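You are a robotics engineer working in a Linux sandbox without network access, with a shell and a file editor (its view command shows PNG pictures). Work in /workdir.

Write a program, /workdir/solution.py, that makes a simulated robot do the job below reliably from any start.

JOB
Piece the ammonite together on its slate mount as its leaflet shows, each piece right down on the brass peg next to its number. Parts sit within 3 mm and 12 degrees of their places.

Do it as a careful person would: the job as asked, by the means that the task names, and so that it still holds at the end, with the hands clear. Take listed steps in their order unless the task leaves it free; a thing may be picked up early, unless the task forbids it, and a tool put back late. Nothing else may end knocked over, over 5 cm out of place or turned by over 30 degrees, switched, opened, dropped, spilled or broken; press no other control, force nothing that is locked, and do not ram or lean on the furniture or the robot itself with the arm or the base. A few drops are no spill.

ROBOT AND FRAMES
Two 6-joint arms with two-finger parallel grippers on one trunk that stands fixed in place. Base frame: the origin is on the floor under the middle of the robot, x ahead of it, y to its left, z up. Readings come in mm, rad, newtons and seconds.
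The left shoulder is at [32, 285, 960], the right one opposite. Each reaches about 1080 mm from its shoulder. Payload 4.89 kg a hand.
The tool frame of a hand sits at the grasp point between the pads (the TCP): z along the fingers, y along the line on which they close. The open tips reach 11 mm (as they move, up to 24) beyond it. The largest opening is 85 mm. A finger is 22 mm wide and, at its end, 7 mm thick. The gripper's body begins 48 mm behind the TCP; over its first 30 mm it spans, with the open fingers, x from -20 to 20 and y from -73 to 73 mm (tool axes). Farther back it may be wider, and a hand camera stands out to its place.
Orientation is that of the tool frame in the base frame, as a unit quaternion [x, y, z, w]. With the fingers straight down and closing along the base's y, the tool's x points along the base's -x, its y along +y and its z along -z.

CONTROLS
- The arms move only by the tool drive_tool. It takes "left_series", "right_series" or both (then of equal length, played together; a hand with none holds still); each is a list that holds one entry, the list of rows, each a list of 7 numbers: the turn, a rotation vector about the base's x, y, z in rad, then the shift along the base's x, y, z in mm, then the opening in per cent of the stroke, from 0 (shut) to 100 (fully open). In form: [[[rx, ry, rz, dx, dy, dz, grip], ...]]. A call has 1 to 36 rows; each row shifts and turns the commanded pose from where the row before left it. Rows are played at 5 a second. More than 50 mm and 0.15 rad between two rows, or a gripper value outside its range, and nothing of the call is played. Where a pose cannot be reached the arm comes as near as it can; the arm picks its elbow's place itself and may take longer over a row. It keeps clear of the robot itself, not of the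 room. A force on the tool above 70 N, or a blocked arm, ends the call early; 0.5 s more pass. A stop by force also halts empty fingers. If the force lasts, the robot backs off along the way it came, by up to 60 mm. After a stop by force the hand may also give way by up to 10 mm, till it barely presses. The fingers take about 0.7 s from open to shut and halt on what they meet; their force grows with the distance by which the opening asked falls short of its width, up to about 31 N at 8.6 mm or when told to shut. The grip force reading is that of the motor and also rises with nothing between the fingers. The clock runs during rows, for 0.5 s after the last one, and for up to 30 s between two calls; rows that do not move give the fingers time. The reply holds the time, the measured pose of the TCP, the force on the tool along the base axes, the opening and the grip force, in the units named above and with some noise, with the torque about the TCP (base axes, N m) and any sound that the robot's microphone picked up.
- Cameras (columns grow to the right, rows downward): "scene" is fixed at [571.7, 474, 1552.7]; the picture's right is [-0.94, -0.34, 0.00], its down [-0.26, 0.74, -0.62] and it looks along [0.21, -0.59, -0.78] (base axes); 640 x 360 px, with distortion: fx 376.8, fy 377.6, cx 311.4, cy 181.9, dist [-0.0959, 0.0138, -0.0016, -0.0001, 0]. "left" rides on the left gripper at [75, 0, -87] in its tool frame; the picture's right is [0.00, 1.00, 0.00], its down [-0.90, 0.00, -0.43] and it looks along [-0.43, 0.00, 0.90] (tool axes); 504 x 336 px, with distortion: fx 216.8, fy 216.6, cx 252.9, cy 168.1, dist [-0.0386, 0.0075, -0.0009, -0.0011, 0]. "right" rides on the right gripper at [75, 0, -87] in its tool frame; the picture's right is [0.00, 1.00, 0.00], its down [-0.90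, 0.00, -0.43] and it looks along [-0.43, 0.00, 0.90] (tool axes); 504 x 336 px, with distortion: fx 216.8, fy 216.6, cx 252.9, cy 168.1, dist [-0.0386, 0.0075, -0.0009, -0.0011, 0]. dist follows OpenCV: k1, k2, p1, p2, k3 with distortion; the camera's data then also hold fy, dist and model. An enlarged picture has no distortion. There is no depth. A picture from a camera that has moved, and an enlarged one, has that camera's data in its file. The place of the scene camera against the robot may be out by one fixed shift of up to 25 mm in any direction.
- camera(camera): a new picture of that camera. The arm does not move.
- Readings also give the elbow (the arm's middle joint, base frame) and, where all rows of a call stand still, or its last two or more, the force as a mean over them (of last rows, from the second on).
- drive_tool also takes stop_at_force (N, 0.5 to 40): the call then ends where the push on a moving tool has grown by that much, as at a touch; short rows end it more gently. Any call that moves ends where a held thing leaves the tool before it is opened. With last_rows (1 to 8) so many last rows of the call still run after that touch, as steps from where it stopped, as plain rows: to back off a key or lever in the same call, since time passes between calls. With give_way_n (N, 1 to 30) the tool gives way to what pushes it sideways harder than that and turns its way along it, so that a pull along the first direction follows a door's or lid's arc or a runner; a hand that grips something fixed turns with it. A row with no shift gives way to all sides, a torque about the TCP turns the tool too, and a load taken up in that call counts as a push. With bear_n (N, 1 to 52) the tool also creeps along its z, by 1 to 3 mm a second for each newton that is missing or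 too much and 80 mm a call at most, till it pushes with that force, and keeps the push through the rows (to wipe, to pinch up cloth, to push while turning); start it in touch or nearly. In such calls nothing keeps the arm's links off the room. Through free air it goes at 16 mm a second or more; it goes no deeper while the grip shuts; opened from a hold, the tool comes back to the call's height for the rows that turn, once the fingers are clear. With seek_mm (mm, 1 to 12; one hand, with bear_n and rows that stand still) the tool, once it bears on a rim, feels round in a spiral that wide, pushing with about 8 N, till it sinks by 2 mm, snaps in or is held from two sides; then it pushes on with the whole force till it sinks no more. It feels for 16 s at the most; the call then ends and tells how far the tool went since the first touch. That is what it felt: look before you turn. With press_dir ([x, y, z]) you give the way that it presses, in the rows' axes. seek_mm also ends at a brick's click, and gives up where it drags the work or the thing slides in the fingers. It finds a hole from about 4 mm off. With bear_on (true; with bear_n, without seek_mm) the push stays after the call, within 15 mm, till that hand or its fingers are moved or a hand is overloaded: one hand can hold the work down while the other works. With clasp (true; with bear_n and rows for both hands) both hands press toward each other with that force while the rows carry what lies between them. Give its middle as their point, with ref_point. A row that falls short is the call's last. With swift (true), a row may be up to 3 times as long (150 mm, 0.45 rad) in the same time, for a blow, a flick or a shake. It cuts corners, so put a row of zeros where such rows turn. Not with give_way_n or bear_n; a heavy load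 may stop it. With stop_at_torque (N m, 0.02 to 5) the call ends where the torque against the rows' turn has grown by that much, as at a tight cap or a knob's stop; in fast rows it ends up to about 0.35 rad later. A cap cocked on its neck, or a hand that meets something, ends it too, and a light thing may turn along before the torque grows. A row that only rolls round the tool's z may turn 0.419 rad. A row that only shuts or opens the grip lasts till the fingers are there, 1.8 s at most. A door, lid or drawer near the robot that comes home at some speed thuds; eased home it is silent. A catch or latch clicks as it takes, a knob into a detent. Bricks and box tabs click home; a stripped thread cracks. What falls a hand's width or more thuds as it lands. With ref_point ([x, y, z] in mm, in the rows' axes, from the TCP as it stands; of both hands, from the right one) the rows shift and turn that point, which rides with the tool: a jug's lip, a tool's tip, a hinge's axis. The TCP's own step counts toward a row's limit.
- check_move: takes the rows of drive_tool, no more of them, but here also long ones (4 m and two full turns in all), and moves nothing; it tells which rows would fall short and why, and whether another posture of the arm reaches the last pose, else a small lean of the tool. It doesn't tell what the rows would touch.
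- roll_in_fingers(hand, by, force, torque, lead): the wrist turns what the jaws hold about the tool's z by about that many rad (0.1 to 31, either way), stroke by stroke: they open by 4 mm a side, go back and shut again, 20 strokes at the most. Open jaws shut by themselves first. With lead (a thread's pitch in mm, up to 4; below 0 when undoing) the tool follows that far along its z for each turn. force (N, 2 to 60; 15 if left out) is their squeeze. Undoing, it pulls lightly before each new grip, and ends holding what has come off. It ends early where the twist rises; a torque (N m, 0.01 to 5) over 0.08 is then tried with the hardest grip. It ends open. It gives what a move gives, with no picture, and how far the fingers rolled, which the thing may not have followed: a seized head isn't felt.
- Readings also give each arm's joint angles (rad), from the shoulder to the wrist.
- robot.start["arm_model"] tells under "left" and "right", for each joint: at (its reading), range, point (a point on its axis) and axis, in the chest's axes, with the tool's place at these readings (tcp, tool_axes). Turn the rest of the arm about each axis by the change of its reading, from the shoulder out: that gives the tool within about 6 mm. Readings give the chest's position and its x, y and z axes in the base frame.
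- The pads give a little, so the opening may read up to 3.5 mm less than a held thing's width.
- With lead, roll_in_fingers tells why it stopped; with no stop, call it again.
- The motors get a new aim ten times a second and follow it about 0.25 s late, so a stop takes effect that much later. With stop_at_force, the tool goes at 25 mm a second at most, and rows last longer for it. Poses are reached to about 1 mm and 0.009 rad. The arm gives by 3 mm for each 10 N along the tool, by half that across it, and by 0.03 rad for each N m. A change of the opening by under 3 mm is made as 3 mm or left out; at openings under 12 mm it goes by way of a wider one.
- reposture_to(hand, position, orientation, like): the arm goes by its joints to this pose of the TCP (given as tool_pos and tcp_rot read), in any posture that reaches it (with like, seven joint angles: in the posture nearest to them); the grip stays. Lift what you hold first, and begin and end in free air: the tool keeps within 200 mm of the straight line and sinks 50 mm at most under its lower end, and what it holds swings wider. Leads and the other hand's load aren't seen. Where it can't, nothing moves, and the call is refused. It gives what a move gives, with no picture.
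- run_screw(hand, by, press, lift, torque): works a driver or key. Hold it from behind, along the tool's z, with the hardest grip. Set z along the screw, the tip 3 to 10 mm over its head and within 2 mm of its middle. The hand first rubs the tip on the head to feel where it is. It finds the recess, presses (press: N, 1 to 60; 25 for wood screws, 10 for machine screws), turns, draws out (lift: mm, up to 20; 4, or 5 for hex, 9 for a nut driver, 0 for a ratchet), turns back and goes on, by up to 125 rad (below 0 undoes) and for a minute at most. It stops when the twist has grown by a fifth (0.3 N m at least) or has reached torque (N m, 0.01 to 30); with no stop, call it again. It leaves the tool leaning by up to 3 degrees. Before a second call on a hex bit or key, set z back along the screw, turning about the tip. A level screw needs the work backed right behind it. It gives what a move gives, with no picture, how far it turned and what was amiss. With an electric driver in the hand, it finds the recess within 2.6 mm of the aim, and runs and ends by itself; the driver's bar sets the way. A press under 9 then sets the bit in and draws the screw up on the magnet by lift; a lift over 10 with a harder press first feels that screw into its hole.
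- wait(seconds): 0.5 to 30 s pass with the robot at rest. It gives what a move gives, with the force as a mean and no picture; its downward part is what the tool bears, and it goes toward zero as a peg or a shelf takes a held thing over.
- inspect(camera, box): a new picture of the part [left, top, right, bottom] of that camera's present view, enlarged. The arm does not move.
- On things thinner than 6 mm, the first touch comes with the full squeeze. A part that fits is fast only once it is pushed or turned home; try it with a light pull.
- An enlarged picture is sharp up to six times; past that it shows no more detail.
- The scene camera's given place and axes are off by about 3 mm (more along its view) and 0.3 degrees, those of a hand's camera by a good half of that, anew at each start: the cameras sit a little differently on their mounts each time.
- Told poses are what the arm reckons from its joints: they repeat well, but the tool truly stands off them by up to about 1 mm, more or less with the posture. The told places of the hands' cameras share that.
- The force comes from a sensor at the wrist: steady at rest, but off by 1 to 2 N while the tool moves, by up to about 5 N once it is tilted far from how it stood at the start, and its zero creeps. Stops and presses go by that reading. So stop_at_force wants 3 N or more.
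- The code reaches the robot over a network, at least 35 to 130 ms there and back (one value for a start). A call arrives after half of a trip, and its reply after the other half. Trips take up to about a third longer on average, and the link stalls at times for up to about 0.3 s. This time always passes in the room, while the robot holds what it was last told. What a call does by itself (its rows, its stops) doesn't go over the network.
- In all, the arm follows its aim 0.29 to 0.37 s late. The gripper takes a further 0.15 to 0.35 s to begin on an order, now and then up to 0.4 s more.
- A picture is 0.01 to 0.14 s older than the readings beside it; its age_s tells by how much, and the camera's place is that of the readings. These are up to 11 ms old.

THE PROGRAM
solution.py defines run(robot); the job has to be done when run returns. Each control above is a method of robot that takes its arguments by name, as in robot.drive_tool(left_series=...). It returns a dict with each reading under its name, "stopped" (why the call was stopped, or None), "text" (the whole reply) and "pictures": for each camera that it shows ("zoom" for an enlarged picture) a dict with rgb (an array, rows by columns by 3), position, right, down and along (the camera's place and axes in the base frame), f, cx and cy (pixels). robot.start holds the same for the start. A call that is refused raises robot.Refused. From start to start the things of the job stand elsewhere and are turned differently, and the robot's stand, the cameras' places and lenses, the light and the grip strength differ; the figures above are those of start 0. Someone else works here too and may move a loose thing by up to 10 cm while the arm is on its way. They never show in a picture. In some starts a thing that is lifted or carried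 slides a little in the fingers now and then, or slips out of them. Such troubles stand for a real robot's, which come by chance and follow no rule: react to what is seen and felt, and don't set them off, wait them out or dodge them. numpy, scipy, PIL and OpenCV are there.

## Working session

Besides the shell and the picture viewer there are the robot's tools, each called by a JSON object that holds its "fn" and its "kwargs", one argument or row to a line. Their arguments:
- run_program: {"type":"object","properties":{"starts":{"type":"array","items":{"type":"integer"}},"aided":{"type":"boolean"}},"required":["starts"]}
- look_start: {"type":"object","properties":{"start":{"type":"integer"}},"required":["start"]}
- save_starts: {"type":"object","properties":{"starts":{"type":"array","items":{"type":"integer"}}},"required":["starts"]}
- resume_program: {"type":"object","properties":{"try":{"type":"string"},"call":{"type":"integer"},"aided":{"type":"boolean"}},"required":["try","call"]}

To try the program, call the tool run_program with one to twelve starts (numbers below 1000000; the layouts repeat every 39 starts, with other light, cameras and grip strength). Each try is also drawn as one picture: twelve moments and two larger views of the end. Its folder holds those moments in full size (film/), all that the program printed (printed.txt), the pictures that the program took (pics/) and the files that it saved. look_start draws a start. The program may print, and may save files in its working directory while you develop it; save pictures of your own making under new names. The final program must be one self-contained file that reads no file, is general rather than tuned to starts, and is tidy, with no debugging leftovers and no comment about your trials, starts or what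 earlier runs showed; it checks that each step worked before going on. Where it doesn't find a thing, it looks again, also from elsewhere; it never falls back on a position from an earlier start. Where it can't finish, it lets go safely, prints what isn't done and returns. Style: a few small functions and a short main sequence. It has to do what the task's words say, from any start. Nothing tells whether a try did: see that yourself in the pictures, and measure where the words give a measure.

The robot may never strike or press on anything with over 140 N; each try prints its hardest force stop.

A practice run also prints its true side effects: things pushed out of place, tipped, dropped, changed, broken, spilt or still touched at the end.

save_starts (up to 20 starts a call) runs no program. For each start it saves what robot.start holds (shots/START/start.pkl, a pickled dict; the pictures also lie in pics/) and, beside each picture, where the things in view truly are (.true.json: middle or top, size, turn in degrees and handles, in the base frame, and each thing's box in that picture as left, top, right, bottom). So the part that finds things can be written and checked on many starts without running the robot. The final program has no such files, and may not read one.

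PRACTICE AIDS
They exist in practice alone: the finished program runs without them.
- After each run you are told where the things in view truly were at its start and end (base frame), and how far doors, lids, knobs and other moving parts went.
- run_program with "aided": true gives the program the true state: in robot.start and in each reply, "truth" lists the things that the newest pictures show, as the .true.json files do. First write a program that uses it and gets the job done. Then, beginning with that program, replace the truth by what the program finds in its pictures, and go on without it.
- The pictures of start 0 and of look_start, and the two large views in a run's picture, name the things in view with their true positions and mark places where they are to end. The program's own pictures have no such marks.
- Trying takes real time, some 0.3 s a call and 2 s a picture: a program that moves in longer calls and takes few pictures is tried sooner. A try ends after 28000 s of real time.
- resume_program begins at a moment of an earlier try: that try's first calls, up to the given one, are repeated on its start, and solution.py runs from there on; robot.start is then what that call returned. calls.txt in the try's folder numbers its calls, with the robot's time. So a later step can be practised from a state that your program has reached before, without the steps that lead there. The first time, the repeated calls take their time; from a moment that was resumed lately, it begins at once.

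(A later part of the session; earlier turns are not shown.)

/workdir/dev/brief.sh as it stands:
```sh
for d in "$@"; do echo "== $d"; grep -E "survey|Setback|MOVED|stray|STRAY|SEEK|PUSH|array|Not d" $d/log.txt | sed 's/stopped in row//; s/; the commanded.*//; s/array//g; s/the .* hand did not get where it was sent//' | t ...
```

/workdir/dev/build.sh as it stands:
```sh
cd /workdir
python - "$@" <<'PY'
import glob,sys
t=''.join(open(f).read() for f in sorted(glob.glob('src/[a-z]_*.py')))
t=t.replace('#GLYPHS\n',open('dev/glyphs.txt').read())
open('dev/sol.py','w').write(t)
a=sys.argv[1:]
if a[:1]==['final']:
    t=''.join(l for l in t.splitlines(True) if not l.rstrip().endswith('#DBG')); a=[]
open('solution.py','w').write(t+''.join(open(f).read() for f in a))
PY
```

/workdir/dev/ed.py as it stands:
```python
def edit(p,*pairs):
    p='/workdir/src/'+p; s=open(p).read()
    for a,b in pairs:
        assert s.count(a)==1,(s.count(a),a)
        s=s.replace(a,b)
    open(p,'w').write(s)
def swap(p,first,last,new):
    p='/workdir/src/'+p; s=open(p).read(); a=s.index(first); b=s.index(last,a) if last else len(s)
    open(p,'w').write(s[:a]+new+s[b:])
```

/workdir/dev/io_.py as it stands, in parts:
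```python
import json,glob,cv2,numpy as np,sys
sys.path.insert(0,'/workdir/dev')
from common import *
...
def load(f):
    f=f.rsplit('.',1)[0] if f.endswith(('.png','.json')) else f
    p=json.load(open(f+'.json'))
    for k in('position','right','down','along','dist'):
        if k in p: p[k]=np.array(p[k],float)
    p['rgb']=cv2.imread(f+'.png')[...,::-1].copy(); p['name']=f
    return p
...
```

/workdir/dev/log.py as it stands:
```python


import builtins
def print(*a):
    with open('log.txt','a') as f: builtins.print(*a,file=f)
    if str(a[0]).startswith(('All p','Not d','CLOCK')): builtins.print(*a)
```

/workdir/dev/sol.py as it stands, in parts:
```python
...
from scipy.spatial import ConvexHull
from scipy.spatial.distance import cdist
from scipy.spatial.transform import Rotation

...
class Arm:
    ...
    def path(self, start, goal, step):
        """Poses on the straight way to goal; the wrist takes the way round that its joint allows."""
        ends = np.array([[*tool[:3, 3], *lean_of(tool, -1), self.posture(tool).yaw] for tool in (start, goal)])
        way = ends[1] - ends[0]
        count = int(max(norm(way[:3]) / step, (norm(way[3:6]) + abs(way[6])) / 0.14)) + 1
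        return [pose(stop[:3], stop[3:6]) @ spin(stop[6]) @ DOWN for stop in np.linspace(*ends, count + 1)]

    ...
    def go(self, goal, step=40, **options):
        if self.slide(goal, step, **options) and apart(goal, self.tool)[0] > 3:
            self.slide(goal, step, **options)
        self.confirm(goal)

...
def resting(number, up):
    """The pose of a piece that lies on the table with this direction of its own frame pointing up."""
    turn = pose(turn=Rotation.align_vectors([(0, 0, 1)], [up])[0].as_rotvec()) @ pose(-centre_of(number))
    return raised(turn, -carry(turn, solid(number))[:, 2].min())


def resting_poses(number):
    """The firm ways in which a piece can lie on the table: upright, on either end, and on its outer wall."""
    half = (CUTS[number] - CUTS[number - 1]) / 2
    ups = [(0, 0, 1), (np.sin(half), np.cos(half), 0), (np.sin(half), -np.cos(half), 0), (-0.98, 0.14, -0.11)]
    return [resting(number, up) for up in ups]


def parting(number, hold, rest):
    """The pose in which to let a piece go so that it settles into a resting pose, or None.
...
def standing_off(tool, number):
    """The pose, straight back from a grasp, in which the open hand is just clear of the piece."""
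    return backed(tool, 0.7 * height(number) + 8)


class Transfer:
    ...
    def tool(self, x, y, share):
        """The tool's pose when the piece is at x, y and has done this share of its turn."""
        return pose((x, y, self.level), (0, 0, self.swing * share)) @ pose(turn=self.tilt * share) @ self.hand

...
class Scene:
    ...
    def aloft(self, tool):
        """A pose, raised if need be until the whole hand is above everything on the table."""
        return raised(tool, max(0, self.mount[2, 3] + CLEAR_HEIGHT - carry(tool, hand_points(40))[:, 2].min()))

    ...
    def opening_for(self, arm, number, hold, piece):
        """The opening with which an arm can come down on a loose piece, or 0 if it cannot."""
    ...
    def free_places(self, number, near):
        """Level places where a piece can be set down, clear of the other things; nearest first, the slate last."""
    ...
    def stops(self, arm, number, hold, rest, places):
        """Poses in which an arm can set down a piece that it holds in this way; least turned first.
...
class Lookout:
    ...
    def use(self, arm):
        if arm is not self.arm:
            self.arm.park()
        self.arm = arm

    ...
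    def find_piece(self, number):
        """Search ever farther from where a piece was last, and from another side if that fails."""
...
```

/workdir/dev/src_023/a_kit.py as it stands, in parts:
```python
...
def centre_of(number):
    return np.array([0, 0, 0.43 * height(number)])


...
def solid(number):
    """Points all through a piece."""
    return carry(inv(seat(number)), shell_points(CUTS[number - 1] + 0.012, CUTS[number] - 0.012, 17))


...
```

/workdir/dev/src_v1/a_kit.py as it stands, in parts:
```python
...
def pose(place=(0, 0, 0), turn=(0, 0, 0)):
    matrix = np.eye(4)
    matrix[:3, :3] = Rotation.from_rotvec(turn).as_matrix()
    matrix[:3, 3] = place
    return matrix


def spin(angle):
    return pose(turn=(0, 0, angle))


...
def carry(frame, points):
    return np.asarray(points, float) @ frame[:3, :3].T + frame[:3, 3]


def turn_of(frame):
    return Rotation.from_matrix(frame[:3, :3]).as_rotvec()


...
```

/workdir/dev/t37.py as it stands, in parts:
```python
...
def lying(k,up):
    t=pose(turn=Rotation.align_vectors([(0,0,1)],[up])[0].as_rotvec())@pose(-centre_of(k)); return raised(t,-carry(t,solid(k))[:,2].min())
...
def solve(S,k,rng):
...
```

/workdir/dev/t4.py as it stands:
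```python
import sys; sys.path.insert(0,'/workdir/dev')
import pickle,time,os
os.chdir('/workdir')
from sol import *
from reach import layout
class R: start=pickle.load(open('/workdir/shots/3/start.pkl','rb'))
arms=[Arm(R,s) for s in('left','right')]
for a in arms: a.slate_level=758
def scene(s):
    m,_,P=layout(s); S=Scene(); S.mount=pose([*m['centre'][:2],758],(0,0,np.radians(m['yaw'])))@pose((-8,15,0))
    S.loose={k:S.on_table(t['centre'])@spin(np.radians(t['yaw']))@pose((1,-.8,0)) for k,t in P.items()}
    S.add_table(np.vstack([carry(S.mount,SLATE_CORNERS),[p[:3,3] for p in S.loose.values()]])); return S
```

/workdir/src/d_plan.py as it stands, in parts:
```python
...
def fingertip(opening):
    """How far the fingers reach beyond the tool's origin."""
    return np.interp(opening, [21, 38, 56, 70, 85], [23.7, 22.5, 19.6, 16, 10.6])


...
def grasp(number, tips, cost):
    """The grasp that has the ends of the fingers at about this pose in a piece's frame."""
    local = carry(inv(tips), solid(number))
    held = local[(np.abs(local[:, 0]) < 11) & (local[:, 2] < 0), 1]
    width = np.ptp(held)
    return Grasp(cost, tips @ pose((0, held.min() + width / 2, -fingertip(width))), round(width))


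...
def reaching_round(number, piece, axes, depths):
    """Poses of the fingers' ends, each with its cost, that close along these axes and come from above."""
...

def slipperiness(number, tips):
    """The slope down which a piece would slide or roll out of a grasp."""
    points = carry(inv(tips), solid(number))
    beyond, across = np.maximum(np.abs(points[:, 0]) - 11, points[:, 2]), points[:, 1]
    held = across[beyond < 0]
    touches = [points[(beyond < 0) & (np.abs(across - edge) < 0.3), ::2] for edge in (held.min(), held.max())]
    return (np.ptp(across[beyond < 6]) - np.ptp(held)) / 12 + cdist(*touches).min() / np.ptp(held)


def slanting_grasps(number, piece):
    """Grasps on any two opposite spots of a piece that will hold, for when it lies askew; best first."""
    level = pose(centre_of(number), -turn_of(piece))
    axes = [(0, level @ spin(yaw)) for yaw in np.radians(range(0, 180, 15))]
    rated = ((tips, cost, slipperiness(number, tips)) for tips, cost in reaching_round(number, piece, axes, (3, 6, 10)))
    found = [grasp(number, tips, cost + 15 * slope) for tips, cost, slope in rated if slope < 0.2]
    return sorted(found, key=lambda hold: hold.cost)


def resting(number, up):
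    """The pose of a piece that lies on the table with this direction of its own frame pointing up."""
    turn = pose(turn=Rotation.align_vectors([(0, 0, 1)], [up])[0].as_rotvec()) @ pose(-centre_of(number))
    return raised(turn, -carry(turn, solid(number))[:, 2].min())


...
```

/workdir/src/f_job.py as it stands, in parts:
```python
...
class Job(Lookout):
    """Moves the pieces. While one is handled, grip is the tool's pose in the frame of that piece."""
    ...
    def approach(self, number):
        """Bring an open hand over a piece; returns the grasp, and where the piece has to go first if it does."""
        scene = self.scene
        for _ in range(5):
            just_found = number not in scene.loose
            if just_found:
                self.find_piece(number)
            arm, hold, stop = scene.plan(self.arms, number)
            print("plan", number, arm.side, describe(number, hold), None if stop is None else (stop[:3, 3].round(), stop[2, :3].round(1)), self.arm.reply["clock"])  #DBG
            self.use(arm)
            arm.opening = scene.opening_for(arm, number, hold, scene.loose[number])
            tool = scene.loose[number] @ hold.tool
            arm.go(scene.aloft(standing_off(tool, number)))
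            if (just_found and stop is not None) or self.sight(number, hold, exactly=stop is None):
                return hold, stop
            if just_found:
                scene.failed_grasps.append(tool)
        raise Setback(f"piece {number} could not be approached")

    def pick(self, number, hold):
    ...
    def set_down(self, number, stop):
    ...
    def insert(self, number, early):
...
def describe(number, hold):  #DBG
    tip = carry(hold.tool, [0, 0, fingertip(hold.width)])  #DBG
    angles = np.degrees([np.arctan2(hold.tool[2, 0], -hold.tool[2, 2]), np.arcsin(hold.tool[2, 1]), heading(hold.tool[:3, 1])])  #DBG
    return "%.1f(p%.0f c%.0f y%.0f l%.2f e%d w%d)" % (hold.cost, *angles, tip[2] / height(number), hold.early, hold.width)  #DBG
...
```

```bash
cd /workdir; cat > dev/x_lay.py <<'E'


_move=Job.move
_SH=(-.8,.12,-.59); _SH2=(-.68,.11,-.72)
_todo={1:_SH2,2:_SH,3:_SH,4:_SH2,6:_SH,7:_SH,9:_SH,12:(-.86,.12,-.5)}
def _lay(job,k,up):
    S=job.scene; up=np.array(up)/norm(up)
    for step in range(3):
        if k not in S.loose: job.find_piece(k)
        piece=S.loose[k]
        holds=[(a,h) for g in (fetching_grasps,slanting_grasps) for h in g(k,piece) for a in job.arms if S.opening_for(a,k,h,piece)]
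        places=S.free_places(k,piece)[:40:5]; goal=resting(k,up)
        exact=[(a,h) for a,h in holds if (p:=parting(k,h,goal)) is not None and p[2,:3]@up>.97]
        for rest,H,last in ((goal,exact[:40],True),(resting_poses(k)[1],holds,False),(resting_poses(k)[2],holds,False)):
            found=next(((a,h,st) for a,h in H for st in S.stops(a,k,h,rest,places)),None)
            if found: break
        else: return
        a,h,st=found; print('stray LAY',k,last,'axis',h.tool[:3,1].round(1),st[:3,3].round(),st[2,:3].round(2))
        job.use(a); a.opening=S.opening_for(a,k,h,piece); a.go(S.aloft(standing_off(piece@h.tool,k)))
        job.pick(k,h); job.set_down(k,st)
        if last: return
def _laying(job,k):
    if k in _todo: _lay(job,k,_todo.pop(k))
    else: _move(job,k)
Job.move=_laying
E
python - <<'E'
import sys; sys.path.insert(0,'/workdir/dev')
from ed import edit
edit('f_job.py',('''describe(number, hold), None if stop''','''describe(number, hold), "axis", hold.tool[:3, 1].round(1), None if stop'''))
E
bash dev/build.sh dev/log.py dev/x_lay.py; python -c "import solution"
```

```text
(no output)
```

{"fn": "run_program", "kwargs": {
  "starts": [34,12],
  "aided": true
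}}

```text
start 34: the program ran to its end; ended at 4152 s after 1977 calls; force stops 0; side effects: none; picture: runs/025_start34/film.png
truly, at the start (base frame, mm): slate mount middle [806.0, 1.0, 754.0], turned -91.0 degrees; ammonite piece middle [783.0, -186.0, 750.0], turned 146.0 degrees; ammonite piece middle [893.0, 337.0, 750.0], turned 162.0 degrees; ammonite piece middle [659.0, -239.0, 751.0], turned 56.0 degrees; ammonite piece middle [955.0, 187.0, 751.0], turned 133.0 degrees; ammonite piece middle [753.0, 356.0, 752.0], turned 65.0 degrees; ammonite piece middle [870.0, -206.0, 753.0], turned -155.0 degrees; ammonite piece middle [912.0, -342.0, 754.0], turned -35.0 degrees; ammonite piece middle [770.0, 196.0, 754.0], turned 25.0 degrees; ammonite piece middle [758.0, -331.0, 755.0], turned 131.0 degrees; ammonite piece middle [854.0, 198.0, 756.0], turned -176.0 degrees; ammonite piece middle [645.0, -160.0, 757.0], turned 6.0 degrees; ammonite piece middle [758.0, 282.0, 758.0], turned 168.0 degrees; ammonite piece middle [933.0, -186.0, 759.0], turned 179.0 degrees; ammonite piece middle [662.0, 216.0, 760.0], turned -136.0 degrees
truly, at the end (base frame, mm): slate mount middle [806.0, 1.0, 754.0], turned -91.0 degrees; ammonite piece middle [819.0, 38.0, 768.0], turned 90.0 degrees; ammonite piece middle [796.0, 30.0, 768.0], turned 137.0 degrees; ammonite piece middle [786.0, 6.0, 769.0], turned -177.0 degrees; ammonite piece middle [795.0, -19.0, 769.0], turned -133.0 degrees; ammonite piece middle [821.0, -32.0, 770.0], turned -91.0 degrees; ammonite piece middle [850.0, -25.0, 771.0], turned -51.0 degrees; ammonite piece middle [868.0, 0.0, 772.0], turned -12.0 degrees; ammonite piece middle [867.0, 33.0, 772.0],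 turned 26.0 degrees; ammonite piece middle [845.0, 58.0, 773.0], turned 61.0 degrees; ammonite piece middle [812.0, 69.0, 774.0], turned 96.0 degrees; ammonite piece middle [777.0, 56.0, 775.0], turned 130.0 degrees; ammonite piece middle [754.0, 27.0, 776.0], turned 165.0 degrees; ammonite piece middle [751.0, -12.0, 777.0], turned -164.0 degrees; ammonite piece middle [769.0, -50.0, 778.0], turned -132.0 degrees
All pieces are on their pegs.
CLOCK 4151.6

start 12: the program ran to its end; ended at 4250 s after 2042 calls; force stops 0; side effects: none; picture: runs/025_start12/film.png
truly, at the start (base frame, mm): slate mount middle [775.0, -91.0, 754.0], turned -91.0 degrees; ammonite piece middle [713.0, -295.0, 750.0], turned -168.0 degrees; ammonite piece middle [888.0, 218.0, 750.0], turned -175.0 degrees; ammonite piece middle [642.0, -442.0, 751.0], turned 129.0 degrees; ammonite piece middle [960.0, 129.0, 751.0], turned -88.0 degrees; ammonite piece middle [659.0, 169.0, 752.0], turned -99.0 degrees; ammonite piece middle [824.0, -258.0, 753.0], turned -96.0 degrees; ammonite piece middle [895.0, -441.0, 754.0], turned 68.0 degrees; ammonite piece middle [771.0, 78.0, 754.0], turned 45.0 degrees; ammonite piece middle [816.0, -355.0, 755.0], turned 69.0 degrees; ammonite piece middle [875.0, 78.0, 756.0], turned -143.0 degrees; ammonite piece middle [652.0, -345.0, 757.0], turned -102.0 degrees; ammonite piece middle [762.0, 180.0, 758.0], turned -140.0 degrees; ammonite piece middle [901.0, -314.0, 759.0], turned -174.0 degrees; ammonite piece middle [640.0, 102.0, 760.0], turned 80.0 degrees
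truly, at the end (base frame, mm): slate mount middle [775.0, -91.0, 754.0], turned -91.0 degrees; ammonite piece middle [788.0, -55.0, 768.0], turned 94.0 degrees; ammonite piece middle [765.0, -63.0, 768.0], turned 141.0 degrees; ammonite piece middle [755.0, -87.0, 769.0], turned -177.0 degrees; ammonite piece middle [764.0, -113.0, 769.0], turned -132.0 degrees; ammonite piece middle [790.0, -124.0, 770.0], turned -89.0 degrees; ammonite piece middle [819.0, -118.0, 771.0], turned -50.0 degrees; ammonite piece middle [836.0, -92.0, 772.0], turned -11.0 degrees; ammonite piece middle [835.0, -60.0, 772.0], turned 26.0 degrees; ammonite piece middle [814.0, -34.0, 773.0], turned 63.0 degrees; ammonite piece middle [780.0, -24.0, 774.0], turned 98.0 degrees; ammonite piece middle [745.0, -38.0, 775.0], turned 131.0 degrees; ammonite piece middle [722.0, -67.0, 776.0], turned 165.0 degrees; ammonite piece middle [720.0, -106.0, 777.0], turned -163.0 degrees; ammonite piece middle [739.0, -143.0, 778.0], turned -131.0 degrees
All pieces are on their pegs.
CLOCK 4250.2
```

```bash
cd /workdir; for r in runs/025_start34 runs/025_start12; do echo == $r; grep -E "LAY|STRAY|Setback|array|gripped.*False" $r/log.txt | sed 's/array//g; s/the .* hand did not get where it was sent//; s/; the commanded.*//' | tr -s ' ' | cut -c1-135; done
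```

```text
== runs/025_start34
stray LAY 1 False axis [-1. 0.1 0. ] [ 778. -174. 755.] [0.36 0.85 0.39]
 STRAY 1 [ 779. -176. 753.] up [0.45 0.89 0.01]
stray LAY 1 False axis [-0. -0. -1.] [ 781. -178. 753.] [0.44 0.9 0. ]
 STRAY 1 [ 781. -178. 753.] up [0.45 0.89 0.01]
stray LAY 1 False axis [-0. -0. -1.] [ 781. -178. 753.] [0.44 0.9 0. ]
 STRAY 1 [ 780. -180. 753.] up [0.45 0.89 0.02]
plan 1 right 2.2(p80 c0 y174 l0.42 e0 w21) axis [-1. 0.1 0. ] (([647., -3., 747.]), ([0. , 0.4, 0.9])) 523.5
stray LAY 2 False axis [-1. 0.1 0. ] [889. 324. 753.] [0.3 0.87 0.39]
 STRAY 2 [889. 327. 751.] up [ 0.36 0.93 -0.01]
stray LAY 2 False axis [0. 0. 1.] [888. 308. 752.] [0.36 0.93 0. ]
 STRAY 2 [888. 310. 751.] up [ 0.36 0.93 -0.01]
stray LAY 2 False axis [0. 0. 1.] [887. 308. 752.] [0.36 0.93 0. ]
 STRAY 2 [887. 310. 751.] up [ 0.36 0.93 -0.02]
plan 2 left 2.8(p80 c2 y164 l0.40 e0 w23) axis [-1. 0.3 0. ] (([647., -3., 747.]), ([0.1, 0.4, 0.9])) 993.7
stray LAY 3 False axis [-1. 0.1 0. ] [ 657. -230. 756.] [0.35 0.85 0.39]
Setback: : stopped in row 12 (right hand): the held thing left the tool
 STRAY 3 [ 596. -255. 752.] up [-0.98 0.15 -0.13]
plan 3 left 4.3(p77 c-0 y-99 l0.40 e0 w37) axis [-0.2 -1. -0. ] (([641., -3., 745.]), ([-0.4, 0.1, 0.9])) 1233.3
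Setback: the fingers did not get hold of piece 3
 STRAY 3 [ 592. -257. 752.] up [-0.98 0.15 -0.1 ]
plan 3 right 6.3(p-56 c5 y82 l0.36 e0 w39) axis [0.1 1. 0.1] (([641., -3., 745.]), ([-0.2, 0. , 1. ])) 1386.8
stray LAY 4 False axis [-1. 0.1 0. ] [837. 284. 754.] [0.27 0.88 0.39]
Setback: : stopped in row 22 (left hand): the held thing left the tool
stray LAY 6 False axis [-1. 0.2 0.2] [ 873. -212. 754.] [0.31 0.87 0.39]
 STRAY 6 [ 871. -208. 753.] up [ 0.32 0.95 -0.01]
stray LAY 6 False axis [-0. -0. -1.] [ 870. -209. 753.] [0.29 0.96 0. ]
 STRAY 6 [ 870. -209. 753.] up [ 0.31 0.95 -0.01]
stray LAY 6 False axis [-0. -0. -1.] [ 870. -209. 753.] [0.29 0.96 0. ]
 STRAY 6 [ 870. -209. 753.] up [ 0.32 0.95 -0.01]
plan 6 right 1.7(p80 c0 y174 l0.42 e0 w30) axis [-1. 0.1 0. ] (([641., -3., 746.]), ([0. , 0.4, 0.9])) 2023.0
stray LAY 7 False axis [-1. 0. -0.2] [ 921. -337. 758.] [0.24 0.9 0.38]
 STRAY 7 [ 920. -342. 758.] up [ 0.37 0.93 -0.01]
stray LAY 7 True axis [0. 0. 1.] [ 916. -348. 767.] [-0.81 0.3 -0.51]
 STRAY 7 [ 912. -348. 763.] up [-0.79 0.13 -0.6 ]
plan 7 right 4.4(p170 c-38 y-63 l0.54 e0 w50) axis [ 0.4 -0.7 -0.6] (([651., -0., 769.]), ([ 0.1, 0.9, -0.3])) 2373.1
 gripped 37.2 50 False [2.2, 1.5, 0.3] stopped in row 3 (right hand): the held thing left the tool;
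Setback: the fingers did not get hold of piece 7
 STRAY 7 [ 922. -341. 757.] up [-0.98 0.15 -0.15]
plan 7 right 4.2(p101 c-90 y-119 l0.51 e0 w28) axis [-0. -0. -1.] (([658., -1., 763.]), ([-0., 1., 0.])) 2515.5
 STRAY 7 [655. 6. 757.] up [ 0.38 0.92 -0. ]
plan 7 left 1.5(p80 c0 y174 l0.40 e0 w34) axis [-1. 0.1 0. ] (([644., -3., 749.]), ([0. , 0.4, 0.9])) 2676.1
stray LAY 9 False axis [-1. 0.1 0. ] [ 752. -308. 758.] [0.29 0.87 0.39]
 STRAY 9 [ 753. -310. 759.] up [0.36 0.93 0. ]
stray LAY 9 True axis [0. 0. 1.] [ 747. -291. 769.] [-0.79 0.31 -0.53]
 STRAY 9 [ 750. -294. 766.] up [-0.77 0.14 -0.62]
plan 9 right 4.0(p177 c-33 y-70 l0.55 e0 w56) axis [ 0.3 -0.8 -0.5] (([643., 3., 773.]), ([ 0.2, 0.9, -0.4])) 3097.6
 gripped 49.9 56 False [2.8, 1.8, 4.8] None
Setback: the fingers did not get hold of piece 9
 STRAY 9 [ 747. -293. 766.] up [-0.78 0.14 -0.61]
plan 9 right 4.9(p157 c52 y174 l0.54 e0 w43) axis [-0.6 0.1 0.8] (([650., 6., 769.]), ([ 0. , 1. , -0.2])) 3246.6
 STRAY 9 [640. 14. 759.] up [0.36 0.93 0.01]
plan 9 left 1.4(p80 c0 y174 l0.40 e0 w39) axis [-1. 0.1 0. ] (([644., -3., 750.]), ([0. , 0.4, 0.9])) 3414.9
stray LAY 12 False axis [ 1. -0.1 0. ] [753. 260. 755.] [0.21 0.9 0.39]
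 STRAY 12 [757. 265. 756.] up [0.26 0.97 0.01]
stray LAY 12 True axis [0. 0. 1.] [752. 247. 774.] [-0.84 0.31 -0.45]
 STRAY 12 [744. 250. 764.] up [-0.97 0.17 -0.15]
plan 12 left 5.2(p80 c0 y-96 l0.32 e0 w36) axis [-0.1 -1. 0. ] (([644., -3., 749.]), ([-0.4, 0. , 0.9])) 3889.6
Setback: : stopped in row 4 (left hand): the held thing left the tool
== runs/025_start12
stray LAY 1 False axis [-1. 0.1 0. ] [ 707. -312. 754.] [0.36 0.85 0.39]
 STRAY 1 [ 705. -311. 753.] up [ 0.41 0.91 -0.02]
stray LAY 1 False axis [-0. -0. -1.] [ 705. -308. 753.] [0.44 0.9 0. ]
 STRAY 1 [ 704. -308. 753.] up [ 0.43 0.9 -0.01]
stray LAY 1 False axis [-0. -0. -1.] [ 705. -308. 753.] [0.44 0.9 0. ]
 STRAY 1 [ 704. -308. 753.] up [ 0.43 0.9 -0.01]
plan 1 right 2.2(p80 c0 y174 l0.42 e0 w21) axis [-1. 0.1 0. ] (([701., 79., 746.]), ([0. , 0.4, 0.9])) 507.6
stray LAY 2 False axis [-1. 0.1 0. ] [881. 187. 755.] [0.3 0.87 0.39]
 STRAY 2 [881. 187. 751.] up [ 0.35 0.94 -0.04]
stray LAY 2 False axis [0. 0. 1.] [881. 171. 752.] [0.36 0.93 0. ]
 STRAY 2 [880. 169. 751.] up [ 0.35 0.94 -0.02]
stray LAY 2 False axis [0. 0. 1.] [880. 171. 752.] [0.36 0.93 0. ]
 STRAY 2 [880. 169. 751.] up [ 0.37 0.93 -0.02]
plan 2 left 2.8(p80 c2 y164 l0.40 e0 w23) axis [-1. 0.3 0. ] (([701., 79., 747.]), ([0.1, 0.4, 0.9])) 968.4
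stray LAY 3 False axis [-1. 0.1 0. ] [ 753. -308. 754.] [0.35 0.85 0.39]
 STRAY 3 [ 750. -308. 754.] up [0.43 0.9 0.01]
stray LAY 3 False axis [-0. -0. -1.] [ 748. -306. 755.] [0.42 0.91 0. ]
 STRAY 3 [ 748. -305. 754.] up [0.42 0.91 0.01]
stray LAY 3 False axis [-0. -0. -1.] [ 748. -306. 755.] [0.42 0.91 0. ]
 STRAY 3 [ 747. -306. 755.] up [0.42 0.91 0. ]
plan 3 right 2.1(p80 c0 y174 l0.42 e0 w25) axis [-1. 0.1 0. ] (([701., 79., 747.]), ([0. , 0.4, 0.9])) 1447.9
stray LAY 4 False axis [-1. 0.1 0. ] [933. 133. 756.] [ 0.24 -0.89 0.38]
 STRAY 4 [933. 134. 752.] up [ 0.33 -0.94 0. ]
stray LAY 4 False axis [-0. -0. -1.] [947. 132. 752.] [ 0.33 -0.95 -0. ]
 STRAY 4 [948. 131. 752.] up [ 0.34 -0.94 -0. ]
stray LAY 4 False axis [-0. -0. -1.] [947. 132. 752.] [ 0.33 -0.95 -0. ]
 STRAY 4 [947. 131. 752.] up [ 0.34 -0.94 -0.01]
plan 4 left 4.6(p80 c-2 y4 l0.12 e0 w28) axis [ 1. 0.1 -0. ] (([841., 139., 750.]), ([ 0. , -0.4, 0.9])) 1912.8
stray LAY 6 False axis [ 1. -0.1 0. ] [ 807. -294. 754.] [0.26 0.88 0.39]
 STRAY 6 [ 805. -292. 753.] up [ 0.33 0.94 -0.01]
stray LAY 6 False axis [-0. -0. -1.] [ 805. -291. 753.] [0.29 0.96 0. ]
 STRAY 6 [ 805. -291. 753.] up [ 0.32 0.95 -0.02]
stray LAY 6 False axis [-0. -0. -1.] [ 805. -291. 753.] [0.29 0.96 0. ]
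 STRAY 6 [ 805. -290. 753.] up [ 0.33 0.94 -0.01]
plan 6 right 1.7(p80 c0 y174 l0.42 e0 w30) axis [-1. 0.1 0. ] (([700., 79., 746.]), ([0. , 0.4, 0.9])) 2428.4
stray LAY 7 False axis [-1. 0.1 0. ] [ 899. -423. 757.] [0.3 0.87 0.39]
 STRAY 7 [ 900. -426. 757.] up [0.37 0.93 0.01]
stray LAY 7 False axis [-0. -0. -1.] [ 900. -409. 758.] [0.37 0.93 0. ]
 STRAY 7 [ 900. -411. 757.] up [0.37 0.93 0.02]
stray LAY 7 False axis [-0. -0. -1.] [ 899. -389. 758.] [0.37 0.93 0. ]
 STRAY 7 [ 899. -390. 757.] up [0.37 0.93 0.01]
plan 7 right 1.4(p80 c0 y174 l0.40 e0 w34) axis [-1. 0.1 0. ] (([680., 179., 748.]), ([0. , 0.4, 0.9])) 2884.2
stray LAY 9 False axis [-1. 0.1 0. ] [ 808. -345. 758.] [0.29 0.87 0.39]
 STRAY 9 [ 813. -348. 759.] up [0.36 0.93 0. ]
stray LAY 9 True axis [0. 0. 1.] [ 832. -337. 769.] [-0.79 0.31 -0.53]
 STRAY 9 [ 830. -341. 766.] up [-0.79 0.13 -0.6 ]
plan 9 right 7.5(p-87 c-36 y49 l0.55 e0 w59) axis [ 0.5 0.6 -0.6] (([721., 114., 767.]), ([-0., 1., 0.])) 3312.4
 STRAY 9 [705. 110. 759.] up [ 0.37 0.93 -0. ]
plan 9 left 1.4(p80 c0 y174 l0.40 e0 w39) axis [-1. 0.1 0. ] (([720., 99., 749.]), ([0. , 0.4, 0.9])) 3464.6
stray LAY 12 False axis [ 1. -0.1 0. ] [766. 160. 755.] [0.21 0.9 0.39]
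 STRAY 12 [765. 165. 756.] up [ 0.27 0.96 -0.01]
stray LAY 12 False axis [-1. 0.1 0. ] [763. 144. 756.] [0.24 0.97 0. ]
 STRAY 12 [764. 145. 756.] up [ 0.27 0.96 -0.01]
stray LAY 12 False axis [ 1. -0.1 0. ] [763. 124. 756.] [0.24 0.97 0. ]
 STRAY 12 [764. 124. 756.] up [ 0.26 0.97 -0.01]
plan 12 left 0.4(p80 c0 y174 l0.39 e0 w46) axis [-1. 0.1 0. ] (([760., 119., 747.]), ([0. , 0.4, 0.9])) 4037.2
```

```bash
cd /workdir/dev; export OMP_NUM_THREADS=1 OPENBLAS_NUM_THREADS=1; python - <<'E'
from ed import edit,swap
swap('d_plan.py','def slipperiness','def resting(','''def slipperiness(number, tips):
    """How steeply a grasp's width shrinks as the piece slides out of it, or turns in it either way."""
    points = carry(inv(tips), solid(number))
    beyond = np.maximum(np.abs(points[:, 0]) - 11, points[:, 2])
    held = points[beyond < 0]
    width = np.ptp(held[:, 1])
    turned = np.ptp(held[:, 1, None, None] * np.cos(0.3) + held[:, ::2, None] * np.sin([-0.3, 0.3]), axis=0).min(1)
    return (np.ptp(points[beyond < 6, 1]) - width) / 12 + (1 - turned / width).clip(0).sum() / 0.3


def slanting_grasps(number, piece):
    """Grasps on any two opposite spots of a piece that will hold, for when it lies askew; best first."""
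    level = pose(centre_of(number), -turn_of(piece))
    axes = [(0, level @ spin(yaw)) for yaw in np.radians(range(0, 180, 15))]
    rated = [(tips, cost, slipperiness(number, tips)) for tips, cost in reaching_round(number, piece, axes, (3, 6, 10))]
    found = [grasp(number, tips, cost + 20 * slope) for tips, cost, slope in rated if slope < 0.4]
    return sorted(found, key=lambda hold: hold.cost)


''')
edit('a_kit.py',('from scipy.spatial.distance import cdist\n',''))
E
cd /workdir; bash dev/build.sh dev/log.py; cd dev; python - <<'E'
from t37 import *
for k in (2,4,7,9,12):
    p=pose((750,-290,740))@lying(k,(-.79,.13,-.6)); G=slanting_grasps(k,p); best={}
    for h in G:
        y=h.tool[:3,1]*np.sign(h.tool[2,1]+1e-9); key=tuple(float(v) for v in (y*2.5).round()/2.5)
        best.setdefault(key,(round(float(h.cost),1),h.width,round(float(slipperiness(k,h.tool@pose((0,0,fingertip(h.width))))),2)))
    print(k,len(G),best)
S=scene(34); k=7; S.fitted=set(range(1,7)); [S.loose.pop(i) for i in range(1,8)]
S.loose[k]=p=pickle.load(open('/tmp/p34.pkl','rb')); S.unread={k}
print(solve(S,k,np.random.default_rng(0)))
E
nohup python t37.py 0:150 > /tmp/n1.log 2>&1 &
nohup python t37.py 150:300 > /tmp/n2.log 2>&1 &
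sleep 1
```

```text
2 2732 {(0.0, 0.8, 0.0): (0.4, 31, 0.01), (-0.8, -0.0, 0.8): (0.6, 26, 0.0), (-0.4, -0.8, 0.0): (0.9, 32, 0.08), (0.0, -0.8, 0.0): (2.7, 30, 0.06), (0.4, 0.8, 0.0): (2.8, 30, 0.0), (-0.4, 0.0, 0.8): (3.8, 26, 0.0), (-0.4, -0.8, 0.4): (4.0, 36, 0.27), (-0.4, 0.8, 0.8): (5.1, 34, 0.33), (-0.4, 0.8, 0.4): (5.6, 34, 0.35), (-0.0, 0.8, 0.4): (6.6, 35, 0.25), (-0.4, 0.4, 0.8): (7.1, 29, 0.37), (-0.4, -0.8, 0.8): (7.6, 35, 0.3), (-0.8, 0.4, 0.8): (7.8, 28, 0.25), (0.4, 0.8, 0.4): (7.9, 31, 0.25), (-0.0, 0.8, 0.8): (8.5, 35, 0.24), (-0.4, 0.8, 0.0): (9.4, 29, 0.29), (-0.8, -0.8, 0.4): (9.5, 35, 0.4), (-0.0, -0.8, 0.4): (10.0, 33, 0.4)}
4 2580 {(0.0, 0.8, 0.0): (1.1, 34, 0.04), (-0.4, -0.8, 0.0): (1.2, 34, 0.13), (-0.8, -0.0, 0.8): (1.3, 30, 0.04), (0.4, 0.8, 0.0): (2.8, 33, 0.0), (-0.4, 0.8, 0.8): (3.4, 38, 0.24), (0.0, -0.8, 0.0): (3.8, 33, 0.07), (-0.4, -0.8, 0.4): (4.6, 40, 0.3), (-0.4, 0.0, 0.8): (5.1, 30, 0.07), (-0.4, 0.8, 0.4): (6.5, 37, 0.39), (-0.0, 0.8, 0.4): (6.6, 38, 0.25), (0.4, 0.8, 0.4): (7.2, 34, 0.26), (-0.4, 0.8, 0.0): (7.5, 32, 0.24), (-0.4, 0.4, 0.8): (7.6, 33, 0.4), (-0.8, 0.4, 0.8): (7.8, 32, 0.25), (-0.4, -0.8, 0.8): (7.9, 39, 0.32), (-0.0, 0.8, 0.8): (8.0, 38, 0.21), (-0.8, -0.8, 0.4): (9.3, 40, 0.39), (-0.8, -0.4, 0.4): (11.7, 40, 0.35)}
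7 1964 {(-0.4, -0.8, 0.0): (1.6, 47, 0.12), (-0.8, -0.0, 0.8): (2.5, 37, 0.05), (0.0, 0.8, 0.0): (2.6, 47, 0.17), (0.4, 0.8, 0.0): (2.9, 45, 0.0), (-0.4, -0.8, 0.4): (4.4, 53, 0.29), (-0.4, 0.8, 0.8): (4.8, 50, 0.31), (0.0, -0.8, 0.0): (5.4, 47, 0.14), (-0.4, 0.8, 0.4): (6.2, 50, 0.38), (-0.4, 0.0, 0.8): (7.1, 35, 0.09), (-0.0, 0.8, 0.4): (7.6, 51, 0.28), (0.4, 0.8, 0.4): (7.6, 48, 0.28), (-0.8, -0.8, 0.4): (8.6, 53, 0.35), (-0.4, -0.8, 0.8): (9.1, 52, 0.38), (-0.8, 0.4, 0.8): (9.6, 38, 0.3), (-0.0, 0.8, 0.8): (10.1, 51, 0.32), (-0.4, 0.8, 0.0): (10.8, 44, 0.38)}
9 1508 {(-0.4, -0.8, 0.0): (2.3, 51, 0.02), (0.4, 0.8, 0.0): (3.0, 50, 0.01), (-0.8, -0.0, 0.8): (3.3, 42, 0.0), (0.0, 0.8, 0.0): (4.6, 52, 0.26), (-0.4, -0.8, 0.4): (4.6, 59, 0.3), (-0.4, 0.8, 0.8): (4.8, 55, 0.31), (-0.4, 0.8, 0.4): (5.9, 56, 0.37), (0.0, -0.8, 0.0): (6.6, 50, 0.22), (-0.0, 0.8, 0.4): (7.5, 57, 0.29), (-0.4, 0.0, 0.8): (7.7, 39, 0.12), (-0.8, -0.8, 0.4): (7.9, 59, 0.31), (-0.8, 0.4, 0.8): (8.2, 43, 0.24), (0.4, 0.8, 0.4): (8.4, 52, 0.26), (-0.4, 0.8, 0.0): (8.9, 49, 0.28), (-0.4, -0.8, 0.8): (9.2, 58, 0.38), (-0.0, 0.8, 0.8): (9.5, 56, 0.29)}
12 776 {(-0.8, -0.0, 0.8): (5.1, 49, 0.09), (0.0, 0.8, 0.0): (7.4, 42, 0.3), (-0.8, 0.4, 0.8): (7.4, 53, 0.23), (-0.0, -0.8, 0.0): (8.3, 41, 0.24), (-0.4, 0.8, 0.8): (8.5, 56, 0.39), (-0.4, -0.8, 0.0): (8.8, 44, 0.33), (-0.4, 0.4, 0.8): (8.9, 57, 0.34), (-0.8, -0.4, 0.4): (8.9, 62, 0.35), (0.4, 0.8, 0.0): (9.4, 45, 0.2), (-0.4, 0.4, 0.4): (9.6, 57, 0.29), (-0.4, 0.8, 0.4): (10.4, 57, 0.38), (-0.8, -0.8, 0.4): (10.5, 61, 0.38), (-0.0, 0.8, 0.8): (10.8, 54, 0.32), (-0.4, 0.0, 0.8): (12.2, 46, 0.39)}
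r slant[-0.7,0.0,0.7] c6.1 endA+23 4s > l walls c1.4 up+23 11s > seat
```

```bash
sleep 570; cat /tmp/n1.log /tmp/n2.log | wc -l; grep -hE "FAIL|LOOP|BAD|tight|Error" /tmp/n1.log /tmp/n2.log
```

```text
89
```

```bash
while pgrep -f t37.py >/dev/null; do sleep 5; done; cat /tmp/n1.log /tmp/n2.log | wc -l; grep -hE "FAIL|LOOP|BAD|tight|Error" /tmp/n1.log /tmp/n2.log; cat /tmp/n1.log /tmp/n2.log | awk -F'>' '{print NF-1}' | sort | uniq -c; cat /tmp/n1.log /tmp/n2.log | grep -oE " [0-9]+s" | tr -d ' s' | sort -n | tail -5
```

```text
Still running in the background as job /tmp/bash_jobs.1000/b67f05681271 (pid 2416).
```

```bash
cat /tmp/n1.log /tmp/n2.log | wc -l; grep -hE "FAIL|LOOP|BAD|tight|Error" /tmp/n1.log /tmp/n2.log; ps aux | grep "python t37" | grep -v grep | wc -l; cat /tmp/n1.log /tmp/n2.log | awk -F'>' '{print NF-1}' | sort | uniq -c; cat /tmp/n1.log /tmp/n2.log | grep -oE " [0-9]+s" | tr -d ' s' | sort -n | tail -5; tail -1 /tmp/n1.log /tmp/n2.log
```

```text
270
0
    145 1
    120 2
      5 3
18
18
19
19
20tail: option used in invalid context -- 1
```

```bash
kill -- -$(cat /tmp/bash_jobs.1000/b67f05681271/pid) 2>/dev/null; ps aux | grep "t3[7]" | cut -c1-200; wc -l /tmp/n1.log /tmp/n2.log; for f in /tmp/n1.log /tmp/n2.log; do tail -n 2 $f; done; grep -h ">.*>.*>" /tmp/n1.log /tmp/n2.log
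```

```text
  128 /tmp/n1.log
  143 /tmp/n2.log
  271 total
126 s10 k1 endA [ 774. -153.  753.] table r walls c2.4 up+23 6s > seat
127 s18 k1 shoulder [ 636. -161.  755.] table l slant[-0.6,0.1,0.8] c8.4 endA+23 5s > l walls c2.2 up+23 6s > seat
291 s1 k2 endB [877. 278. 751.] table l walls c6.5 up+23 4s > seat
292 s35 k10 endA [938. 233. 756.] table l walls c0.4 up+23 2s > seat
53 s27 k1 shoulder [771. -49. 774.] slate l ends c1.8 wall+4 4s > l faces c6.4 endB+23 5s > l walls c7.0 up+23 5s > seat
112 s6 k1 shoulder [726. -37. 755.] table l slant[0.6,-0.2,-0.8] c3.4 shoulder+11 4s > r ends c1.5 wall+15 5s > r ends c6.9 up+23 5s > seat
171 s28 k1 shoulder [827. -89. 773.] slate r slant[0.3,1.0,0.1] c2.8 wall+15 5s > l faces c4.6 endA+23 6s > l walls c2.2 up+23 9s > seat
228 s23 k9 back [801. -93. 770.] table r walls c1.0 endA+23 18s > r walls c0.8 up+23 10s > r walls c-0.2 up+0 19s > seat
230 s21 k1 shoulder2 [ 819. -200.  757.] table r ends c-0.2 shoulder+7 4s > l slant[-0.6,0.1,0.8] c9.7 endA+23 5s > l walls c2.1 up+23 6s > seat
```

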